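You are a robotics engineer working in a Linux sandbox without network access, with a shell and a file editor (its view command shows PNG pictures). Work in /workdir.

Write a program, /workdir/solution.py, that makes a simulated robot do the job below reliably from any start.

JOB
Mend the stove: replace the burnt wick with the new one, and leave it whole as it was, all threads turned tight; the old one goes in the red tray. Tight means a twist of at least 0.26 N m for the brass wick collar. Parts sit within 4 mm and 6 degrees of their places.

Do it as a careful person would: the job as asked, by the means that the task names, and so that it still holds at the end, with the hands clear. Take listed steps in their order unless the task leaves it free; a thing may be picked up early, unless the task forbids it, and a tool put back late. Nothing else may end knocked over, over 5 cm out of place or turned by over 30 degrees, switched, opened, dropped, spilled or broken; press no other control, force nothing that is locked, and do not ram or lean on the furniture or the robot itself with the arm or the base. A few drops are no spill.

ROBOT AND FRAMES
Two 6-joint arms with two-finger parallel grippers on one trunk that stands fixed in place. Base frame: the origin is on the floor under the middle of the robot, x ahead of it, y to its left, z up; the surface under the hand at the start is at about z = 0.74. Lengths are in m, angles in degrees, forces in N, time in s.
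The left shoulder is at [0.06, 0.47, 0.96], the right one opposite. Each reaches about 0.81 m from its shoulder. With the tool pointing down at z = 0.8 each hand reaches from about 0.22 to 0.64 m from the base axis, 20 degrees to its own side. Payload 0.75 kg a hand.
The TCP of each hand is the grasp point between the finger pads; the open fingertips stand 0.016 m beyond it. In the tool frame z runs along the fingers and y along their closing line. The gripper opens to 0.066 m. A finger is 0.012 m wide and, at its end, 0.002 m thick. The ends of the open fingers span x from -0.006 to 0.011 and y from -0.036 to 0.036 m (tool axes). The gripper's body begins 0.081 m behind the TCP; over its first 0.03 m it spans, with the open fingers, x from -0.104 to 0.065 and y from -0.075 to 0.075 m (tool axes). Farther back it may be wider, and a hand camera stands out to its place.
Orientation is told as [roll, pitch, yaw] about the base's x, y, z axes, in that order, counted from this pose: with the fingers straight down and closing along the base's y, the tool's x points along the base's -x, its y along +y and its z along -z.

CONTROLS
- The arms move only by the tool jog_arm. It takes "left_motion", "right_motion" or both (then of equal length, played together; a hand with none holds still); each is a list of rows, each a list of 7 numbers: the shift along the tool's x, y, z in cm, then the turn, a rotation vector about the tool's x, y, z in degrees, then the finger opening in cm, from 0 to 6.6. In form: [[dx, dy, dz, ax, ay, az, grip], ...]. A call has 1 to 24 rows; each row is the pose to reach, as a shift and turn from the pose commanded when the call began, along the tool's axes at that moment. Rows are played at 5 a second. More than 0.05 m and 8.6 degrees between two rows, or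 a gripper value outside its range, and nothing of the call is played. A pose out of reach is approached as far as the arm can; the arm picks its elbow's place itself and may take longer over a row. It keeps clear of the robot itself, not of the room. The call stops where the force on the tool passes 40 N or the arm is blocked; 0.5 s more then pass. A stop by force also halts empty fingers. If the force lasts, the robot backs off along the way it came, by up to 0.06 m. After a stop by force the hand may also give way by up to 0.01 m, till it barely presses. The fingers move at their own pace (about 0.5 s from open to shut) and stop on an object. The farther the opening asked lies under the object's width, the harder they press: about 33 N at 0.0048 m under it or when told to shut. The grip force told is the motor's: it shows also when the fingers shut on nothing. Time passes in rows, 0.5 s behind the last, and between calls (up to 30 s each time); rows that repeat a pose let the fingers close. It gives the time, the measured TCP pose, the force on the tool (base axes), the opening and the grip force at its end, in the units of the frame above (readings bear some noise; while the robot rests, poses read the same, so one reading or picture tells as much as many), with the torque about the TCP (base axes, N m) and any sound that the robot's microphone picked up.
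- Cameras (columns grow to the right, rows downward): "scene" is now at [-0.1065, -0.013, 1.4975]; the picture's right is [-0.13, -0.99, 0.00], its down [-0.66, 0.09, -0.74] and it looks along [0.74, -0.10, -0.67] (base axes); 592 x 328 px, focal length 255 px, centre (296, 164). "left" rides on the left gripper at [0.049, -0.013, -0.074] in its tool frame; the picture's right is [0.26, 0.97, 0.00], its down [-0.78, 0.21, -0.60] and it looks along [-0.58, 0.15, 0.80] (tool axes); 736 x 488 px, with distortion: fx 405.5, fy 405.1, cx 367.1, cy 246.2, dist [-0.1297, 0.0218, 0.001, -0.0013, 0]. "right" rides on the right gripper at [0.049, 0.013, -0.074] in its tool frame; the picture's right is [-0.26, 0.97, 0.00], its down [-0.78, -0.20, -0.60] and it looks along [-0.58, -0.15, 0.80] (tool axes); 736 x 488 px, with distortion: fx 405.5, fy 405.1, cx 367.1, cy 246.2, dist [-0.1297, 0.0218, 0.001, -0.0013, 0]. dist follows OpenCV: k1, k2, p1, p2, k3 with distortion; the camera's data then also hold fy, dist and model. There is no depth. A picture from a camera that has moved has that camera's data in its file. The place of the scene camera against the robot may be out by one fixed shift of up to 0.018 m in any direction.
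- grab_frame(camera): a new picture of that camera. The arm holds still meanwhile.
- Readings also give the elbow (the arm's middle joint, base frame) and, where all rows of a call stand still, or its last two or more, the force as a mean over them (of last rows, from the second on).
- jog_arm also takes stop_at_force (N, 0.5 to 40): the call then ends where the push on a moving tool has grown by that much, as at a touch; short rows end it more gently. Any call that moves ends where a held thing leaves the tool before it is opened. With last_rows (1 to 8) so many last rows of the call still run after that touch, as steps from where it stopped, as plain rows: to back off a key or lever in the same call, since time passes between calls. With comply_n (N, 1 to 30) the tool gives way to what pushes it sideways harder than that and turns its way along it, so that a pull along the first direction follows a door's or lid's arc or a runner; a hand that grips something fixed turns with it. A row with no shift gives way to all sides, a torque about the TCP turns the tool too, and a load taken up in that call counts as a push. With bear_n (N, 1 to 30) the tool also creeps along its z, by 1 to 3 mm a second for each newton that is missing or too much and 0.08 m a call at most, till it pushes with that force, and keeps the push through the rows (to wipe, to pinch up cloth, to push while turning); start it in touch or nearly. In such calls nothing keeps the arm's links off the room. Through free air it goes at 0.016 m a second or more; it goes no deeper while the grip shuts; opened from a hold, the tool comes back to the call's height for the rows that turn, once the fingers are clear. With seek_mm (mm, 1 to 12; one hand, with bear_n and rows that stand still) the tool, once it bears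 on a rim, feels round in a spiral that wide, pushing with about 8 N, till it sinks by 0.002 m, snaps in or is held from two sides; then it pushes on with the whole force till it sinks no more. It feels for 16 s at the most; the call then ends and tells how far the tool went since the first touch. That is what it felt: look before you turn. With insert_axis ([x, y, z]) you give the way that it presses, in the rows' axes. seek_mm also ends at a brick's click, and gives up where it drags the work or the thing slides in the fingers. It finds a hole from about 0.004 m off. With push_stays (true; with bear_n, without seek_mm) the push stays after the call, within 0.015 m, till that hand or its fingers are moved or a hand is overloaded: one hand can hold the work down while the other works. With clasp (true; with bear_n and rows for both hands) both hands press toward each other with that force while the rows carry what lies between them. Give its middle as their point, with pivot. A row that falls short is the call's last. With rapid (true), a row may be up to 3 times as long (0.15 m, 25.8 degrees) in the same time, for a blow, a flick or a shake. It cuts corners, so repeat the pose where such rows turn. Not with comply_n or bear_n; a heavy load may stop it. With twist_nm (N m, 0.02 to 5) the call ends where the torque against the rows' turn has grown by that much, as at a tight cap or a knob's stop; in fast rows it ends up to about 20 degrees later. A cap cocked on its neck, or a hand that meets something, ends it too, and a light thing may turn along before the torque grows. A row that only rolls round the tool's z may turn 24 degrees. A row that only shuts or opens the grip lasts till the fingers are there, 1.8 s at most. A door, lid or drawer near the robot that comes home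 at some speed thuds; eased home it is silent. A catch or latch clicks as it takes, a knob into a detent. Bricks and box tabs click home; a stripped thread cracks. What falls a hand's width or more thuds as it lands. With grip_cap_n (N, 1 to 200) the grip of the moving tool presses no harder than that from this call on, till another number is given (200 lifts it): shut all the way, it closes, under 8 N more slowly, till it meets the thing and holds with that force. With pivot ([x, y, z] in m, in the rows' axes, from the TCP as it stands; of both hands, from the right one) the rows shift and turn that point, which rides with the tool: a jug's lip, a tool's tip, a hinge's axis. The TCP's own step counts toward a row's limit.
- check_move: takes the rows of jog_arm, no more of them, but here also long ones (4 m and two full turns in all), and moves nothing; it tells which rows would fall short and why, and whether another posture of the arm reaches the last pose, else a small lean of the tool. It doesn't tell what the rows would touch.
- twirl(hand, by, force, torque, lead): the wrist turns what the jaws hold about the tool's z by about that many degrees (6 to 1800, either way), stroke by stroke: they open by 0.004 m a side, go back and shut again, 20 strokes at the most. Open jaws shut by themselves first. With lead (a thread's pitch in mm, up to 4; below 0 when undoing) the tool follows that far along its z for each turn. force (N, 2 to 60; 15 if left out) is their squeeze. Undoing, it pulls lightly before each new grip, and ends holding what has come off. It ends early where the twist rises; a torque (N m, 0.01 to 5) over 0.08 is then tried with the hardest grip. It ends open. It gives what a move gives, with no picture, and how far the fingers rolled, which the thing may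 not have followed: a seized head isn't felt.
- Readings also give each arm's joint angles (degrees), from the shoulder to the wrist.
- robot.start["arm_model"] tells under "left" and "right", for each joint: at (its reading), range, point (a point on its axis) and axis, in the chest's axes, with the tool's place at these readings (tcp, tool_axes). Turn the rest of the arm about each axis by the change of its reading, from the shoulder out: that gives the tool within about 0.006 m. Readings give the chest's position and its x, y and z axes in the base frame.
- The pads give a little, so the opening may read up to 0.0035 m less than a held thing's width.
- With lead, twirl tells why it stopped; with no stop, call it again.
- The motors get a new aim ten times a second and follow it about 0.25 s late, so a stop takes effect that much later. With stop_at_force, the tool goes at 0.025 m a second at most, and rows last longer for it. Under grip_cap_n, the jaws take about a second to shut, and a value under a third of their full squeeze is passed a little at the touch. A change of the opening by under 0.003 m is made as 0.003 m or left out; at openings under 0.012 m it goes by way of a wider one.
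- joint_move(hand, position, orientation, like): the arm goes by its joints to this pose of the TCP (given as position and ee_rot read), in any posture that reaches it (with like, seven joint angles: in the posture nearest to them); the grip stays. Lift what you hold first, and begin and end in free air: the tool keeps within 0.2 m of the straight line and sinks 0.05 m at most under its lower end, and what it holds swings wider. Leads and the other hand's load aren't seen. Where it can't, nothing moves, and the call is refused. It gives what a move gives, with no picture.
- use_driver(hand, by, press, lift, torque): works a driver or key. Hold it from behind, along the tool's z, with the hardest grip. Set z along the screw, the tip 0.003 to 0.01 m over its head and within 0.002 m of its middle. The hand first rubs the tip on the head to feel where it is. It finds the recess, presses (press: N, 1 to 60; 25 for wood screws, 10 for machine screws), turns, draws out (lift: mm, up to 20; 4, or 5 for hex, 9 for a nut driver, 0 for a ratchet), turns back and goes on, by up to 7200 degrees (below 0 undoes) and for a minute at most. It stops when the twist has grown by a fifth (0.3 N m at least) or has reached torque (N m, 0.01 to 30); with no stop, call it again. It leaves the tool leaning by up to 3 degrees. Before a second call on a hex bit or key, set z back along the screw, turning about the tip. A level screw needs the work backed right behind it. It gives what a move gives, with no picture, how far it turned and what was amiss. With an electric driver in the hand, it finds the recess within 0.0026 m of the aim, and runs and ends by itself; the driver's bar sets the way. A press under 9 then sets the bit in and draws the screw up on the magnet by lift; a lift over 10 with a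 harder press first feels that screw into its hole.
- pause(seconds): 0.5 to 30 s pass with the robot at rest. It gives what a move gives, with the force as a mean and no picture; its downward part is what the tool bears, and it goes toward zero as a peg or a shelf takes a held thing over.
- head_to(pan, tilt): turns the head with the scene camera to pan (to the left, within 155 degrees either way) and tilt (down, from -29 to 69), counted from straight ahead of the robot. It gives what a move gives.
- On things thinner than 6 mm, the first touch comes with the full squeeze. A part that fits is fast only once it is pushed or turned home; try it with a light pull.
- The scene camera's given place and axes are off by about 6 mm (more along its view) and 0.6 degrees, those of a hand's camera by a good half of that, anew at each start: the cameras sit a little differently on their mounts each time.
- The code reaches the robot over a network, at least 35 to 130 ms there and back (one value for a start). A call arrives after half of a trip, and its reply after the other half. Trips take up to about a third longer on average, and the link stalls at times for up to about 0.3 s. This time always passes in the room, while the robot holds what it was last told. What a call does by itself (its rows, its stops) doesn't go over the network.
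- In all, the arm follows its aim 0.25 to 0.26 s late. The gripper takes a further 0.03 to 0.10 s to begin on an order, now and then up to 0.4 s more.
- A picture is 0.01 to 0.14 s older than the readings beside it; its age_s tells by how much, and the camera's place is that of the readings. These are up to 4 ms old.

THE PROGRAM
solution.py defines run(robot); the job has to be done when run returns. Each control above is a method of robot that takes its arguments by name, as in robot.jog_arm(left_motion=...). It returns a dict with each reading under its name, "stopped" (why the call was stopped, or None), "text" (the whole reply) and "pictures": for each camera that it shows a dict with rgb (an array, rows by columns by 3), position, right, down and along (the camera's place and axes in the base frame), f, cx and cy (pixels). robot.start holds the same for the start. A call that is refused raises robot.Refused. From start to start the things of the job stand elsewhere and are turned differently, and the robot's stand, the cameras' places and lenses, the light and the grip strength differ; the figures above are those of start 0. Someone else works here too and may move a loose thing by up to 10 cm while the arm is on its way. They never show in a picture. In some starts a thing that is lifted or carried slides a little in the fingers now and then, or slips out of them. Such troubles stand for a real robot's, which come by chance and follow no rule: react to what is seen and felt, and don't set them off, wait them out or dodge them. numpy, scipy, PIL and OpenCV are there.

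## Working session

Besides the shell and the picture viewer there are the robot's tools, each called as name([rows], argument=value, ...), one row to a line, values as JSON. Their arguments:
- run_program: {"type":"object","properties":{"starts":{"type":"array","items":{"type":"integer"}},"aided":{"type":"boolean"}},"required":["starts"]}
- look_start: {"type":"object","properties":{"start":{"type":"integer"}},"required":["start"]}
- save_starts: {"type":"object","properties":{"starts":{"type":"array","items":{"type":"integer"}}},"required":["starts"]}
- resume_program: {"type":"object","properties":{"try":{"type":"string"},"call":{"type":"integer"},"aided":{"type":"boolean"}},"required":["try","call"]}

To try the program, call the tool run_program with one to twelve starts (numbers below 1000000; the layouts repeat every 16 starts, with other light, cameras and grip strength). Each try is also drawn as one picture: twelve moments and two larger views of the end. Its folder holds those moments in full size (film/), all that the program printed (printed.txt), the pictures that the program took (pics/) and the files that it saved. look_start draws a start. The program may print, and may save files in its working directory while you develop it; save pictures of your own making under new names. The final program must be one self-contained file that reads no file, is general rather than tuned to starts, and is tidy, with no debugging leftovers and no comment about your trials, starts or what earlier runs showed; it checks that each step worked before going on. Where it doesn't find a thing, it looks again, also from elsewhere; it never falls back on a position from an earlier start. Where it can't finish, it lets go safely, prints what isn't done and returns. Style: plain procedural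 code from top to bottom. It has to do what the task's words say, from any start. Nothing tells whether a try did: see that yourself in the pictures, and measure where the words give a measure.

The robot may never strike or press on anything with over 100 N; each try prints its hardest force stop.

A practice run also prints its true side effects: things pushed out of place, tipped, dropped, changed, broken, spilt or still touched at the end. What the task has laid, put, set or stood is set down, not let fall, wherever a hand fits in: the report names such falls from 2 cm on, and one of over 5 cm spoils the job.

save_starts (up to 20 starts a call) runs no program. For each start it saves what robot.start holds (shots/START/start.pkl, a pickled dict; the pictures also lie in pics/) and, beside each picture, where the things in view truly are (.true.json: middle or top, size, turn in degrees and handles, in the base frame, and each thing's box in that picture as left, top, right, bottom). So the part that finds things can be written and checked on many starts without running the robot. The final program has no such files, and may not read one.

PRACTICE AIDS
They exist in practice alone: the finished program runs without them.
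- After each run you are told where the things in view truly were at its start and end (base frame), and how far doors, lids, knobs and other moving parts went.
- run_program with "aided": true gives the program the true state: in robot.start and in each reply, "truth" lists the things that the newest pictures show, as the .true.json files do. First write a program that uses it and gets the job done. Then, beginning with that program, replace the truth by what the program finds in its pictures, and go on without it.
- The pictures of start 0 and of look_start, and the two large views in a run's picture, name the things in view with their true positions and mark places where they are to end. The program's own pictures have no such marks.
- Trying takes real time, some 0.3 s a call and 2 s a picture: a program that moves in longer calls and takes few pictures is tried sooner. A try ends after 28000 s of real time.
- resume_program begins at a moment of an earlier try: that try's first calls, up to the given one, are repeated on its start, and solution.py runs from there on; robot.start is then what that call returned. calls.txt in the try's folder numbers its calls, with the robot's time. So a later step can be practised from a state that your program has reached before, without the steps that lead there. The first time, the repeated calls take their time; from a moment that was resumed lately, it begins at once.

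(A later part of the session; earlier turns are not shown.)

View /workdir/pics/m.png

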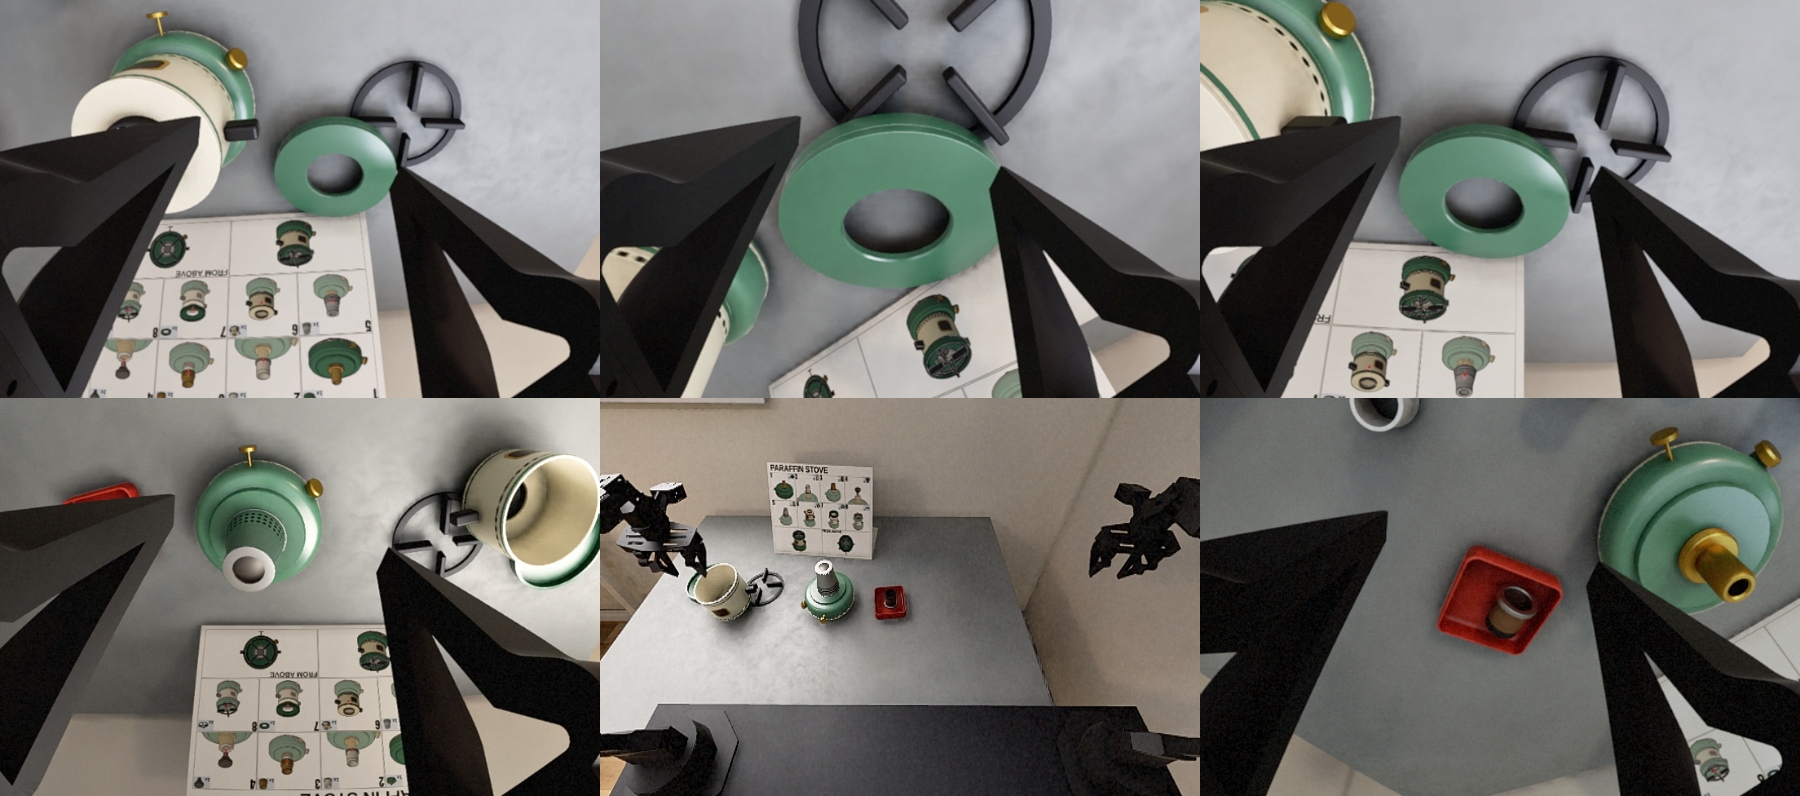

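```bash
cd /workdir; wc -l src/*.py; cat src/10_head.py src/20_vis.py
```

```text
   35 src/10_head.py
  323 src/20_vis.py
  152 src/30_things.py
   44 src/40_kin.py
  306 src/50_move.py
  459 src/60_see.py
  177 src/65_plan.py
  283 src/70_carry.py
  194 src/80_job.py
 1973 total
"""Replaces the wick of a paraffin stove.

The stove and its parts are found by laying the edges of solid models on the camera pictures. The arm
is calibrated on the stove, and every grasp and every fit is aimed by a fresh look of the hand camera.
"""
from itertools import chain, islice, product

import cv2
import numpy as np
from numpy.linalg import inv, norm
from scipy.ndimage import maximum_filter
from scipy.optimize import least_squares
from scipy.spatial import ConvexHull
from scipy.spatial.distance import cdist
from scipy.spatial.transform import Rotation


class Record:
    """A bundle of named values."""

    def __init__(self, **values):
        vars(self).update(values)


class Trouble(Exception):
    """A step that did not work and may be tried again."""


class GiveUp(Exception):
    """Something that keeps the job from being finished."""


world = Record()


# ---------------------------------------------------------------- poses

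def pose(position=(0, 0, 0), turn=(0, 0, 0)):
    """4x4 pose from a position and a rotation (matrix, or rotation vector in degrees)."""
    out = np.eye(4)
    turn = np.asarray(turn, float)
    out[:3, :3] = turn if turn.ndim == 2 else Rotation.from_rotvec(turn, degrees=True).as_matrix()
    out[:3, 3] = position
    return out


def apply(frame, points):
    return np.asarray(points, float) @ frame[:3, :3].T + frame[:3, 3]


def turn_of(frame):
    return Rotation.from_matrix(frame[:3, :3]).as_rotvec(degrees=True)


def unit(vectors):
    return vectors / (norm(vectors, axis=-1, keepdims=True) + 1e-12)


def raised(frame, height):
    return pose((0, 0, height)) @ frame


def backed(frame, distance):
    return frame @ pose((0, 0, -distance))


def spun(frame, degrees):
    return frame @ pose(turn=(0, 0, degrees))


def tilt_of(frame):
    return np.degrees(np.arccos(np.clip(frame[2, 2], -1, 1)))


def bearing(vector):
    return np.degrees(np.arctan2(vector[1], vector[0]))


def toward(degrees):
    return np.array([np.cos(np.radians(degrees)), np.sin(np.radians(degrees)), 0])


def turn_about(axis, start, end):
    """Degrees about axis from a direction at right angles to it toward another."""
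    return np.degrees(np.arctan2(np.cross(start, end) @ axis, start @ end))


def square(count):
    """The points of a square grid, from -count to count."""
    line = np.arange(-count, count + 1.0)
    return np.stack([*np.meshgrid(line, line), np.zeros((len(line),) * 2)], -1)


def gap_between(frame, goal):
    """Shift (m) and turn (degrees) that take frame to goal, in the base's axes."""
    return goal[:3, 3] - frame[:3, 3], turn_of(goal @ inv(frame))


# ---------------------------------------------------------------- solids

COLOURS = dict(table=(135, 135, 135), green=(78, 145, 112), cream=(200, 190, 160), black=(26, 26, 28),
               brass=(165, 120, 40), steel=(125, 125, 128), iron=(95, 88, 85), white=(250, 245, 235),
               red=(150, 25, 20), brown=(85, 50, 30), beige=(135, 128, 108), pit=(20, 18, 15), unknown=(np.nan,) * 3)


def turned(*profile, at=np.eye(4)):
    """Solid of revolution from (radius mm, height mm, colour of the face up to the next point)."""
    points = np.array([p[:2] for p in profile], float) / 1000
    step, level = np.diff(points, axis=0), (points[:, 1].min() + points[:, 1].max()) / 2
    return dict(at=at, points=points, normals=unit(np.c_[step[:, 1], -step[:, 0]]),
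                middle=(0, 0, level), size=norm(points - (0, level), axis=1).max(),
                colours=np.array([COLOURS[p[2]] for p in profile[:-1]], float))


def hull(corners, colour, at=np.eye(4)):
    """Convex solid from its corners in mm."""
    shape = ConvexHull(np.array(corners, float) / 1000)
    edges = sorted(tuple(np.intersect1d(shape.simplices[a], shape.simplices[b]))
                   for a in range(len(shape.simplices)) for b in shape.neighbors[a]
                   if a < b and shape.equations[a, :3] @ shape.equations[b, :3] < 0.99)
    middle = shape.points.mean(0)
    return dict(at=at, planes=np.unique(shape.equations.round(7), axis=0), edges=shape.points[np.array(edges)],
                middle=middle, size=norm(shape.points - middle, axis=1).max(), colour=np.array(COLOURS[colour], float))


def box(xs, ys, zs, colour, at=np.eye(4)):
    return hull([(x, y, z) for x in xs for y in ys for z in zs], colour, at)


def panel(radius, outline, colour):
    """A patch on the -x side of an upright cylinder, from the (degrees, height) of one half's corners."""
    return hull([r * toward(180 + side * angle) + (0, 0, z)
                 for angle, z in outline for side in (1, -1) for r in (radius, radius - 3)], colour)


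def moved(frame, solids):
    return [dict(solid, at=frame @ solid['at']) for solid in solids]


def hit_turned(solid, eye, rays):
    """Depth, normal and colour where rays meet a solid of revolution, in its own frame."""
    (r0, z0), (r1, z1) = solid['points'][:-1].T, solid['points'][1:].T
    dx, dy, dz = rays.T[:, :, None]
    flat = np.abs(z1 - z0) < 1e-6
    slope = (r1 - r0) / np.where(flat, 1, z1 - z0)
    reach = r0 + slope * (eye[2] - z0)
    a = dx * dx + dy * dy - (slope * dz) ** 2
    b = eye[0] * dx + eye[1] * dy - reach * slope * dz
    c = eye[0] ** 2 + eye[1] ** 2 - reach ** 2
    with np.errstate(invalid='ignore', divide='ignore'):
        root = np.sqrt(b * b - a * c)
        depths = np.full(a.shape, np.inf)
        for t in ((-b - root) / a, (-b + root) / a):
            z = eye[2] + t * dz
            depths = np.where(~flat & (t > 0) & (t < depths) & ((z - z0) * (z - z1) <= 0), t, depths)
        t = (z0 - eye[2]) / dz
        r = np.hypot(eye[0] + t * dx, eye[1] + t * dy)
        depths = np.where(flat & (t > 0) & ((r - r0) * (r - r1) <= 0), t, depths)
    face, depth = depths.argmin(1), depths.min(1)
    outward = unit((eye + np.minimum(depth, 9)[:, None] * rays)[:, :2])
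    normals = solid['normals'][face]
    return depth, np.c_[outward * normals[:, :1], normals[:, 1]], solid['colours'][face]


def hit_hull(solid, eye, rays):
    """Depth, normal and colour where rays meet a convex solid, in its own frame."""
    planes = solid['planes']
    rate = rays @ planes[:, :3].T
    t = -(planes[:, :3] @ eye + planes[:, 3]) / np.where(np.abs(rate) < 1e-9, 1e-9, rate)
    entries = np.where(rate < 0, t, -np.inf)
    enter, leave = entries.max(1), np.where(rate >= 0, t, np.inf).min(1)
    depth = np.where((enter < leave) & (leave > 0), np.maximum(enter, 0), np.inf)
    return depth, planes[entries.argmax(1), :3], np.tile(solid['colour'], (len(rays), 1))


def cast(solids, rays, up):
    """Depth and shaded colour seen along rays; solids, rays and up are in the camera's frame."""
    depth = np.full(len(rays), np.inf)
    colour = np.tile(np.array(COLOURS['table'], float), (len(rays), 1))
    directions = unit(rays)
    for solid in solids:
        axes, middle = solid['at'][:3, :3], apply(solid['at'], solid['middle'])
        near = np.flatnonzero(middle @ middle - (directions @ middle) ** 2 < solid['size'] ** 2)
        if len(near):
            hit = hit_turned if 'points' in solid else hit_hull
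            d, normals, c = hit(solid, -solid['at'][:3, 3] @ axes, rays[near] @ axes)
            nearer = d < depth[near]
            depth[near[nearer]] = d[nearer]
            colour[near[nearer]] = (c * (0.65 + 0.35 * (normals @ (up @ axes)))[:, None])[nearer]
    return depth, colour


def edge_points(solid, spacing):
    """Points and tangents on a solid's creases and outline, about `spacing` radians of view apart."""
    frame = solid['at']
    eye = -frame[:3, 3] @ frame[:3, :3]
    points, tangents, lines = [], [], list(solid.get('edges', []))
    if 'points' in solid:
        for r, z in dict.fromkeys(map(tuple, solid['points'])):
            if r > 0:
                count = int(np.clip(2 * np.pi * r / (spacing * norm(eye - (0, 0, z))), 16, 200))
                angle = np.arange(count) * 2 * np.pi / count
                points.append(np.c_[r * np.cos(angle), r * np.sin(angle), np.full(count, z)])
                tangents.append(np.c_[-np.sin(angle), np.cos(angle), np.zeros(count)])
        for (r0, z0), (r1, z1), (nr, nz) in zip(solid['points'], solid['points'][1:], solid['normals']):
            cosine = (nr * r0 + nz * (z0 - eye[2])) / (nr * norm(eye[:2]) + 1e-12)
            if abs(cosine) < 1:
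                for angle in np.arctan2(eye[1], eye[0]) + np.array([-1, 1]) * np.arccos(cosine):
                    lines.append(np.array([[r * np.cos(angle), r * np.sin(angle), z] for r, z in ((r0, z0), (r1, z1))]))
    for a, b in lines:
        across = norm(np.cross(unit(a - eye), unit(b - eye)))
        count = int(round(across / spacing))
        if count:
            points.append(a + (b - a) * ((np.arange(count) + 0.5) / count)[:, None])
            tangents.append(np.tile(unit(b - a), (count, 1)))
    if not points:
        return np.zeros((0, 3)), np.zeros((0, 3))
    return apply(frame, np.vstack(points)), np.vstack(tangents) @ frame[:3, :3].T


# ---------------------------------------------------------------- pictures

OPPONENT = np.array([[1 / 3, 1 / 3, 1 / 3], [-1.2, 1.2, 0], [0.6, 0.6, -1.2]])


def prepare(picture):
    """Adds the lens data and colour gradients that edge fitting needs."""
    rgb = np.asarray(picture['rgb'], np.float32)
    view = dict(rgb=rgb, focal=np.array([picture['f'], picture.get('fy', picture['f'])]),
                centre=np.array([picture['cx'], picture['cy']]), dist=np.array(picture.get('dist', np.zeros(5)), float))
    light = cv2.GaussianBlur(rgb.mean(2), (0, 0), 8)[..., None] + 0.25 * np.percentile(rgb, 75)
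    for name, blur in (('fine', 0.9), ('coarse', 2.2)):
        smooth = cv2.GaussianBlur(rgb, (0, 0), blur) @ OPPONENT.T.astype(np.float32)
        view[name] = [g * (2.5 * blur + 1) / light for g in np.gradient(smooth, axis=(1, 0))]
    return view


def project(view, points):
    xy = points[..., :2] / np.maximum(points[..., 2:], 1e-3)
    x, y = xy[..., 0], xy[..., 1]
    k1, k2, p1, p2, k3 = view['dist']
    rr = np.minimum(x * x + y * y, 2.5)
    radial = 1 + rr * (k1 + rr * (k2 + rr * k3))
    bent = np.stack([x * radial + 2 * p1 * x * y + p2 * (rr + 2 * x * x),
                     y * radial + 2 * p2 * x * y + p1 * (rr + 2 * y * y)], -1)
    return bent * view['focal'] + view['centre']


def in_picture(view, pixels, margin=3):
    height, width = view['rgb'].shape[:2]
    return ((pixels > margin) & (pixels < np.array([width, height]) - 1 - margin)).all(-1)


def visible_edges(view, solids, others, up, gap=7):
    """The edge points of solids that should show: 3D point, normal in the picture, expected colour step."""
    found = [edge_points(solid, gap / view['focal'][0]) for solid in solids]
    points, tangents = (np.vstack(part) for part in zip(*found))
    pixels = project(view, points)
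    keep = in_picture(view, pixels) & (points[:, 2] > 0.02)
    points, tangents, pixels = points[keep], tangents[keep], pixels[keep]
    normals = unit(project(view, points + 1e-4 * tangents) - pixels) @ [[0, 1], [-1, 0]]
    rays = points / points[:, 2:]
    aside = np.c_[normals * np.minimum(1.2 / view['focal'], 0.0012 / points[:, 2:]), np.zeros(len(points))]
    keep = cast(solids + others, rays, up)[0] > points[:, 2] - 0.0015
    points, normals, rays, aside = points[keep], normals[keep], rays[keep], aside[keep]
    colour = cast(solids + others, np.vstack([rays + aside, rays - aside]), up)[1].reshape(2, -1, 3)
    step = (colour[0] - colour[1]) @ OPPONENT.T / (colour.mean((0, 2)) + 35)[:, None]
    keep = norm(step, axis=1) > 0.2
    return points[keep], normals[keep], unit(step[keep])


def response(view, scale, pixels, normals, steps):
    """How strongly the picture shows the expected colour step across each edge point (rows) at its pixels."""
    x, y = np.ascontiguousarray(np.moveaxis(pixels, -1, 0), np.float32)
    gx, gy = ((cv2.remap(g, x, y, cv2.INTER_LINEAR) * steps[:, None]).sum(-1) for g in view[scale])
    across = gx * normals[:, :1] + gy * normals[:, 1:]
    along = gy * normals[:, :1] - gx * normals[:, 1:]
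    return across - 0.7 * np.abs(along)


def freedoms(frame, shifts, turns):
    """One-sigma displacements (m, degrees) along and about a frame's axes, as twists."""
    axes, origin = frame[:3, :3].T, frame[:3, 3]
    twists = [np.r_[s * axis, 0, 0, 0] for s, axis in zip(np.broadcast_to(shifts, 3), axes) if s]
    twists += [np.radians(s) * np.r_[np.cross(origin, axis), axis]
               for s, axis in zip(np.broadcast_to(turns, 3), axes) if s]
    return np.array(twists).reshape(-1, 6)


def displacement(free, amounts, pivot):
    """The rigid motion that these amounts of the freedoms make, exact at the pivot."""
    twist = amounts @ free
    turn = Rotation.from_rotvec(twist[3:]).as_matrix()
    return pose(pivot + twist[:3] + np.cross(twist[3:], pivot) - turn @ pivot, turn)


def image_motion(view, points, free):
    """Pixels that each point moves per unit of each freedom."""
    shifted = points + 1e-3 * (free[:, None, :3] + np.cross(free[:, None, 3:], points))
    return np.moveaxis(project(view, shifted) - project(view, points), 0, -1) * 1e3


def refine(view, solids, others, up, free, pivot, amounts, reaches):
    """Pulls the model's edges onto the picture's; gives the amounts, the share that matched and its count."""
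    share, count, spread = 0.0, 0, np.eye(len(free))
    for reach in reaches:
        motion = displacement(free, amounts, pivot)
        points, normals, steps = visible_edges(view, moved(motion, solids), others, up)
        if len(points) < 8:
            return amounts, 0.0, 0, spread
        offsets = np.linspace(-reach, reach, 2 * int(max(2 * reach, 6)) + 1)
        pixels = project(view, points)
        profile = response(view, 'coarse' if reach > 7 else 'fine',
                           pixels[:, None] + offsets[:, None] * normals[:, None], normals, steps)
        peaks = np.where((profile[:, 1:-1] >= profile[:, :-2]) & (profile[:, 1:-1] > profile[:, 2:]), profile[:, 1:-1], 0)
        best = (np.sqrt(np.maximum(peaks, 0)) * np.exp(-0.5 * (offsets[1:-1] / reach) ** 2)).argmax(1)
        rows = np.arange(len(points))
        before, at, after = (profile[rows, best + k] for k in range(3))
        between = np.clip(0.5 * (before - after) / np.minimum(before - 2 * at + after, -1e-6), -1, 1)
        miss = offsets[best + 1] + between * (offsets[1] - offsets[0])
        strength = np.clip((peaks[rows, best] - 0.03) / 0.15, 0, 1)
        slopes = np.einsum('nak,na->nk', image_motion(view, points, free), normals)
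        change, width = np.zeros(len(free)), max(0.6, reach / 4)
        for _ in range(6):
            weights = strength / (1 + ((miss - slopes @ change) / width) ** 2) ** 2 / (2 * width) ** 2
            spread = inv(slopes.T @ (weights[:, None] * slopes) + np.eye(len(free)))
            change = spread @ (slopes.T @ (weights * miss) - amounts)
        amounts = amounts + change
        matched = strength * np.exp(-0.5 * ((miss - slopes @ change) / 1.0) ** 2)
        share, count = matched.mean(), matched.sum()
    return amounts, share, count, spread


def fit(view, solids, others, up, free, pivot, tries=3):
    """The displacement within the freedoms that lays the solids on the picture (all in the camera's frame)."""
    points, normals, steps = visible_edges(view, solids, others, up)
    if len(points) < 8:
        return dict(motion=np.eye(4), share=0.0, count=0, amounts=np.zeros(len(free)))
    pick = np.linspace(0, len(points) - 1, min(len(points), 250)).astype(int)
    points, normals, steps = points[pick], normals[pick], steps[pick]
    slopes = image_motion(view, points, free)
    drift = slopes.mean(0)
    scatter = drift @ drift.T + np.eye(2)
    span = np.clip(3 * np.sqrt(np.diag(scatter)), 3, 110)
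    grid = np.stack(np.meshgrid(*(np.arange(-(s // 3), s // 3 + 1) * 3 for s in span)), -1)
    shifts = grid.reshape(-1, 2)
    guesses = shifts @ inv(scatter) @ drift
    pixels = project(view, points)[:, None] + np.einsum('nak,gk->nga', slopes, guesses)
    scores = np.tanh(response(view, 'coarse', pixels, normals, steps) / 0.2).mean(0)
    scores = (scores - 0.004 * (guesses ** 2).sum(1)).reshape(grid.shape[:2])
    tops = np.flatnonzero(scores == maximum_filter(scores, 3))
    results = [refine(view, solids, others, up, free, pivot, guesses[k], (10, 7, 4))
               for k in tops[np.argsort(-scores.ravel()[tops])][:tries]]
    amounts = max(results, key=lambda r: r[1] - 0.002 * r[0] @ r[0])[0]
    amounts, share, count, spread = refine(view, solids, others, up, free, pivot, amounts, (5, 3, 2.5, 2))
    return dict(motion=displacement(free, amounts, pivot), share=share, count=count, amounts=amounts, spread=spread)
```

```bash
cd /workdir; cat src/30_things.py src/40_kin.py
```

```text
# ---------------------------------------------------------------- the things of the job

# Shapes are in mm, with z up from the tank's foot as the stove stands whole.
TANK = [turned((80, 9, 'green'), (86, 12, 'cream'), (86, 16, 'green'), (85, 17, 'green'), (85, 45, 'green'),
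               (81.3, 52, 'green'), (74, 55, 'green'), (63.7, 55, 'green'), (63.7, 63, 'green'), (0, 63)),
        turned((0, 105.3, 'brass'), (10.8, 105.3, 'brass'), (10.8, 109.3, 'brass'), (0, 109.3),
               at=pose((0, 0, 0.0384), (0, -90, 0))),
        turned((0, -7.5, 'brass'), (11.8, -7.5, 'brass'), (11.8, 0, 'brass'), (0, 0),
               at=pose(turn=(0, 0, -55.2)) @ pose((-0.0983, 0, 0.0467), (0, -60, 0)))]
TUBE = [turned((25.4, 63, 'brass'), (25.4, 73.3, 'brass'), (24, 75, 'brass'), (15.3, 75, 'brass'),
               (15.3, 115.3, 'brass'), (12.7, 118, 'brass'), (10, 118, 'brass'), (8.4, 116.5, 'pit'),
               (8.4, 90, 'pit'), (0, 90))]
OLD_WICK = [turned((23.6, 75, 'steel'), (23.6, 80.3, 'steel'), (19.8, 80.3, 'brown'), (19.8, 111.3, 'black'),
                   (19.8, 121, 'black'), (16.3, 121, 'black'), (16.3, 75, 'steel'), (23.6, 75))]
NEW_WICK = [turned((23.6, 75, 'iron'), (23.6, 80.3, 'steel'), (19.9, 80.3, 'white'), (19.9, 121, 'white'),
                   (16.3, 121, 'iron'), (16.3, 75, 'steel'), (23.6, 75))]
COLLAR = [turned((29, 64, 'brass'), (29, 85, 'brass'), (24.2, 85.8, 'brass'), (24.2, 115, 'brass'),
                 (20.9, 115, 'brown'), (20.9, 82, 'brown'), (26, 82, 'brown'), (26, 64, 'brass'), (29, 64))]
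SPREADER = [turned((0, 100.3, 'iron'), (7.4, 100.3, 'iron'), (7.4, 118, 'iron'), (13.4, 118, 'black'),
                   (13.4, 131, 'iron'), (22.5, 131, 'iron'), (22.5, 138, 'iron'), (12, 139.4, 'iron'), (0, 140))]
CONE = [turned((40, 63, 'steel'), (29, 120, 'steel'), (29.1, 145.3, 'steel'), (17.8, 145.3, 'pit'),
               (17.8, 143, 'pit'), (27, 143, 'pit'), (27, 120, 'pit'), (31, 67, 'steel'), (31, 63, 'steel'), (40, 63))]
CHIMNEY = [turned((69.1, 56, 'green'), (69.1, 61.2, 'cream'), (69.1, 141.6, 'green'), (69.1, 146.2, 'cream'),
                  (69.1, 152, 'cream'), (37, 152, 'black'), (37, 163, 'black'), (33.5, 163, 'unknown'),
                  (33.5, 150, 'unknown'), (0, 150, 'unknown'), (33.5, 150, 'beige'), (66, 150, 'cream'),
                  (66, 56, 'cream'), (69.1, 56))] + [
    box((-6.8, 6.8), (side * 66, side * 101.1), (107, 126.7), 'black') for side in (1, -1)] + [
    panel(70.0, [(21, 96), (21, 120), (15, 88), (15, 128), (5, 88), (5, 128)], 'brass'),
    panel(70.5, [(17.3, 98), (17.3, 118), (13, 92), (13, 124), (4.5, 92), (4.5, 124)], 'black')]
PLATE = [turned((38.4, 152, 'green'), (82, 152, 'green'), (82, 172, 'green'), (76.1, 172, 'unknown'),
                (76.1, 159.4, 'unknown'), (72, 159.4, 'green'), (38.4, 159.4, 'green'), (38.4, 152))]
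REST = [turned((75.6, 159, 'black'), (75.6, 165.4, 'black'), (65, 165.4, 'black'), (65, 159))] + [
    box((19.3, 74.2), (-3.8, 3.8), (165.4, 186.4), 'black', pose(turn=(0, 0, 45 + 90 * k))) for k in range(4)]
TRAY = [hull([(sx * (half - cut), sy * (half - 6 + cut), z) for half, z in ((51, 0), (55, 30)) for cut in (0, 6)
              for sx in (1, -1) for sy in (1, -1)], 'red')]


def new_thing(name, solids, foot, top, radius, period=0, floor=0):
    """A thing with its frame in the middle of its foot; it looks the same after `period` degrees (0: round)."""
    solids = moved(pose((0, 0, -foot / 1000)), solids)
    edges = [edge_points(solid, 0.004)[0] - (0, 0, 2) for solid in moved(pose((0, 0, 2)), solids)]
    return Record(name=name, solids=solids, points=np.vstack([np.zeros((1, 3))] + edges), seat=foot / 1000,
                  height=(top - foot) / 1000, radius=radius / 1000, period=period, floor=floor / 1000,
                  frame=np.eye(4), known=False, fallen=False, on=None, guide=None)


def new_hold(height, width, opening, out=0, wall=False, leans=(10, 20, 30, 38, 45, 52)):
    """A way to take a part: at `height` mm and `out` mm from its axis, where it is `width` mm thick.

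    The fingers open to `opening` cm; on a `wall` they close along the radius.
    The hand may lean about their closing line by one of `leans`.
    """
    return Record(height=height / 1000, width=width / 1000, opening=opening, out=out / 1000, wall=wall,
                  leans=(0, 20, -20, 35, -35, 50, -50) if wall else leans)


def new_part(thing, guide, entry, top, foot, squeeze=200):
    """Adds its holds from the top and from the foot, and the guide that centres it from `entry` mm above its seat."""
    vars(thing).update(guide=guide, entry=entry / 1000, top=top, foot=foot, squeeze=squeeze)
    return thing


def describe_things():
    w, steep = world, (0, 10, 20, 30, 38, 45, 52)
    w.tank = new_thing('tank', TANK, 0, 63, 110, period=360)
    w.tube = new_thing('wick tube', TUBE, 63, 118, 26)
    w.tray = new_thing('red tray', TRAY, 0, 30, 74, period=90, floor=4)
    w.old_wick, w.new_wick = (
        new_part(new_thing(name, solids, 75, 121, 24), w.tank, 43, new_hold(113, 38.6, 5.8),
                 new_hold(78, 43.5, 6.4, leans=steep + (70, 90)), squeeze=20)
        for name, solids in (('burnt wick', OLD_WICK), ('new wick', NEW_WICK)))
    w.collar = new_part(new_thing('wick collar', COLLAR, 64, 115, 29), w.tank, 33,
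                        new_hold(106, 46.3, 6.4, leans=steep), new_hold(70, 57, 6.6, leans=steep + (70, 90)))
    w.spreader = new_part(new_thing('flame spreader', SPREADER, 100.3, 140, 23), w.tank, 18,
                          new_hold(139, 43.7, 6.2), new_hold(101, 13.6, 4.0, leans=steep))
    w.cone = new_part(new_thing('burner cone', CONE, 63, 145.3, 40), w.tank, 20,
                      new_hold(140, 56.6, 6.6, leans=(15, 25, 35, 45, 52)),
                      new_hold(58, 8.5, 3.2, out=35.5, wall=True), squeeze=20)
    w.chimney = new_part(new_thing('chimney', CHIMNEY, 56, 163, 102, period=360), w.tank, 7,
                         new_hold(169, 3.7, 3.0, out=35, wall=True), new_hold(64, 3.1, 3.0, out=67.5, wall=True))
    w.plate = new_part(new_thing('top plate', PLATE, 152, 172, 82), w.chimney, 11,
                       new_hold(177, 5.1, 3.0, out=79, wall=True), new_hold(152.5, 43, 6.2, out=60.2, wall=True))
    w.rest = new_part(new_thing('pan rest', REST, 159, 187, 75, period=90), w.plate, 13,
                      new_hold(184, 7.7, 3.0, out=32, leans=steep[:4]), new_hold(167, 7.7, 3.0, out=32, leans=steep[:4]))
    w.covers = [w.spreader, w.cone, w.chimney, w.plate, w.rest]
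    w.things = [w.tank, w.tube, w.tray, w.old_wick, w.new_wick, w.collar] + w.covers
    for part in [w.tube, w.old_wick, w.collar] + w.covers:
        part.on, part.frame, part.known = part.guide or w.tank, pose((0, 0, part.seat)), True


def root(thing):
    """The thing at the bottom of the pile that a thing belongs to."""
    return thing if thing.on is None else root(thing.on)


def pile(thing):
    """A thing and all that rests on it."""
    return [thing] + [rider for other in world.things if other.on is thing for rider in pile(other)]


def pile_solids(thing):
    return [solid for other in pile(thing) for solid in moved(inv(thing.frame) @ other.frame, other.solids)]


def shift_pile(thing, frame):
    """Notes a new pose for a thing, taking along what rests on it."""
    motion = frame @ inv(thing.frame)
    for other in pile(thing):
        other.frame = motion @ other.frame


def middle_of(thing):
    return apply(thing.frame, (0, 0, thing.height / 2))


def top_of(thing):
    """The height of the pile on an upright thing."""
    return max(other.frame[2, 3] + other.height for other in pile(thing))


def extent(thing, frame):
    """The upright cylinder round a thing in this pose: x, y, radius and bottom."""
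    x, y, z = apply(frame, (0, 0, thing.height / 2))
    along, across = abs(frame[2, 2]), norm(frame[:2, 2])
    return x, y, np.hypot(thing.radius, across * thing.height / 2), z - along * thing.height / 2 - across * thing.radius


def holder(thing):
    return next((arm for arm in world.arms.values() if arm.held is thing), None)


def obstacles(without=None):
    """Points on the edges of the things that are in no hand; a lost thing is spread over where it may be."""
    clouds = []
    for thing in world.things:
        if thing is not without and not holder(thing):
            points = apply(thing.frame, thing.points)
            clouds.append(points if root(thing).known else (points[::7, None, None] + 0.045 * square(2)).reshape(-1, 3))
    return np.vstack(clouds)


def overlap(part, frame, around, margin=0.006):
    """How far a part at frame must rise to be above the table and the points that lie within margin of it."""
    x, y, radius, bottom = extent(part, frame)
    return around[norm(around[:, :2] - (x, y), axis=1) < radius + margin, 2].max(initial=world.table) - bottom


def lose(thing, fallen):
    """Notes that a thing is not where it was thought to be."""
    thing.known, thing.fallen, thing.on = False, fallen, None


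# ---------------------------------------------------------------- arm model

STRAIGHT_ELBOW = 13.0
ARM_LENGTH = 0.606      # from the shoulder to the wrist


def arm_links(start, hand):
    """The six joints' axes and the tool's pose at one set of joint angles, in the base frame."""
    model = start['arm_model'][hand]
    chest = pose(start['chest position'], Rotation.from_matrix(np.transpose(start['chest axes'])).as_matrix())
    real = [k for k, axis in enumerate(model['axis']) if norm(axis) > 0.5]
    tcp = pose(model['tcp'], Rotation.from_matrix(np.transpose(model['tool_axes'])).as_matrix())
    return dict(real=real, at=np.array(model['at'])[real], range=np.array(model['range'])[real],
                points=apply(chest, np.array(model['point'])[real]),
                axes=unit(np.array(model['axis'])[real]) @ chest[:3, :3].T, tool=chest @ tcp)


def forward(links, angles):
    """The tool's pose at these joint angles, with each joint's point and axis there."""
    turns = Rotation.from_rotvec(links['axes'] * (angles - links['at'])[:, None], degrees=True).as_matrix()
    frame, points, axes = np.eye(4), [], []
    for point, axis, turn in zip(links['points'], links['axes'], turns):
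        points.append(apply(frame, point))
        axes.append(frame[:3, :3] @ axis)
        frame = frame @ pose(point - turn @ point, turn)
    return frame @ links['tool'], np.array(points), np.array(axes)


def inverse(links, goal, angles):
    """Joint angles near the given ones that put the tool at goal; None if there are none."""
    angles = np.array(angles, float)
    for _ in range(30):
        frame, points, axes = forward(links, angles)
        shift, turn = gap_between(frame, goal)
        if norm(shift) < 2e-5 and norm(turn) < 0.01:
            return angles
        slopes = np.c_[np.cross(axes, frame[:3, 3] - points), 0.2 * axes].T
        step = np.degrees(np.linalg.solve(slopes.T @ slopes + 1e-6 * np.eye(6),
                                          slopes.T @ np.r_[shift, 0.2 * np.radians(turn)]))
        angles += step * min(1, 15 / np.abs(step).max())
        angles[2] = max(angles[2], STRAIGHT_ELBOW)
    return None
```

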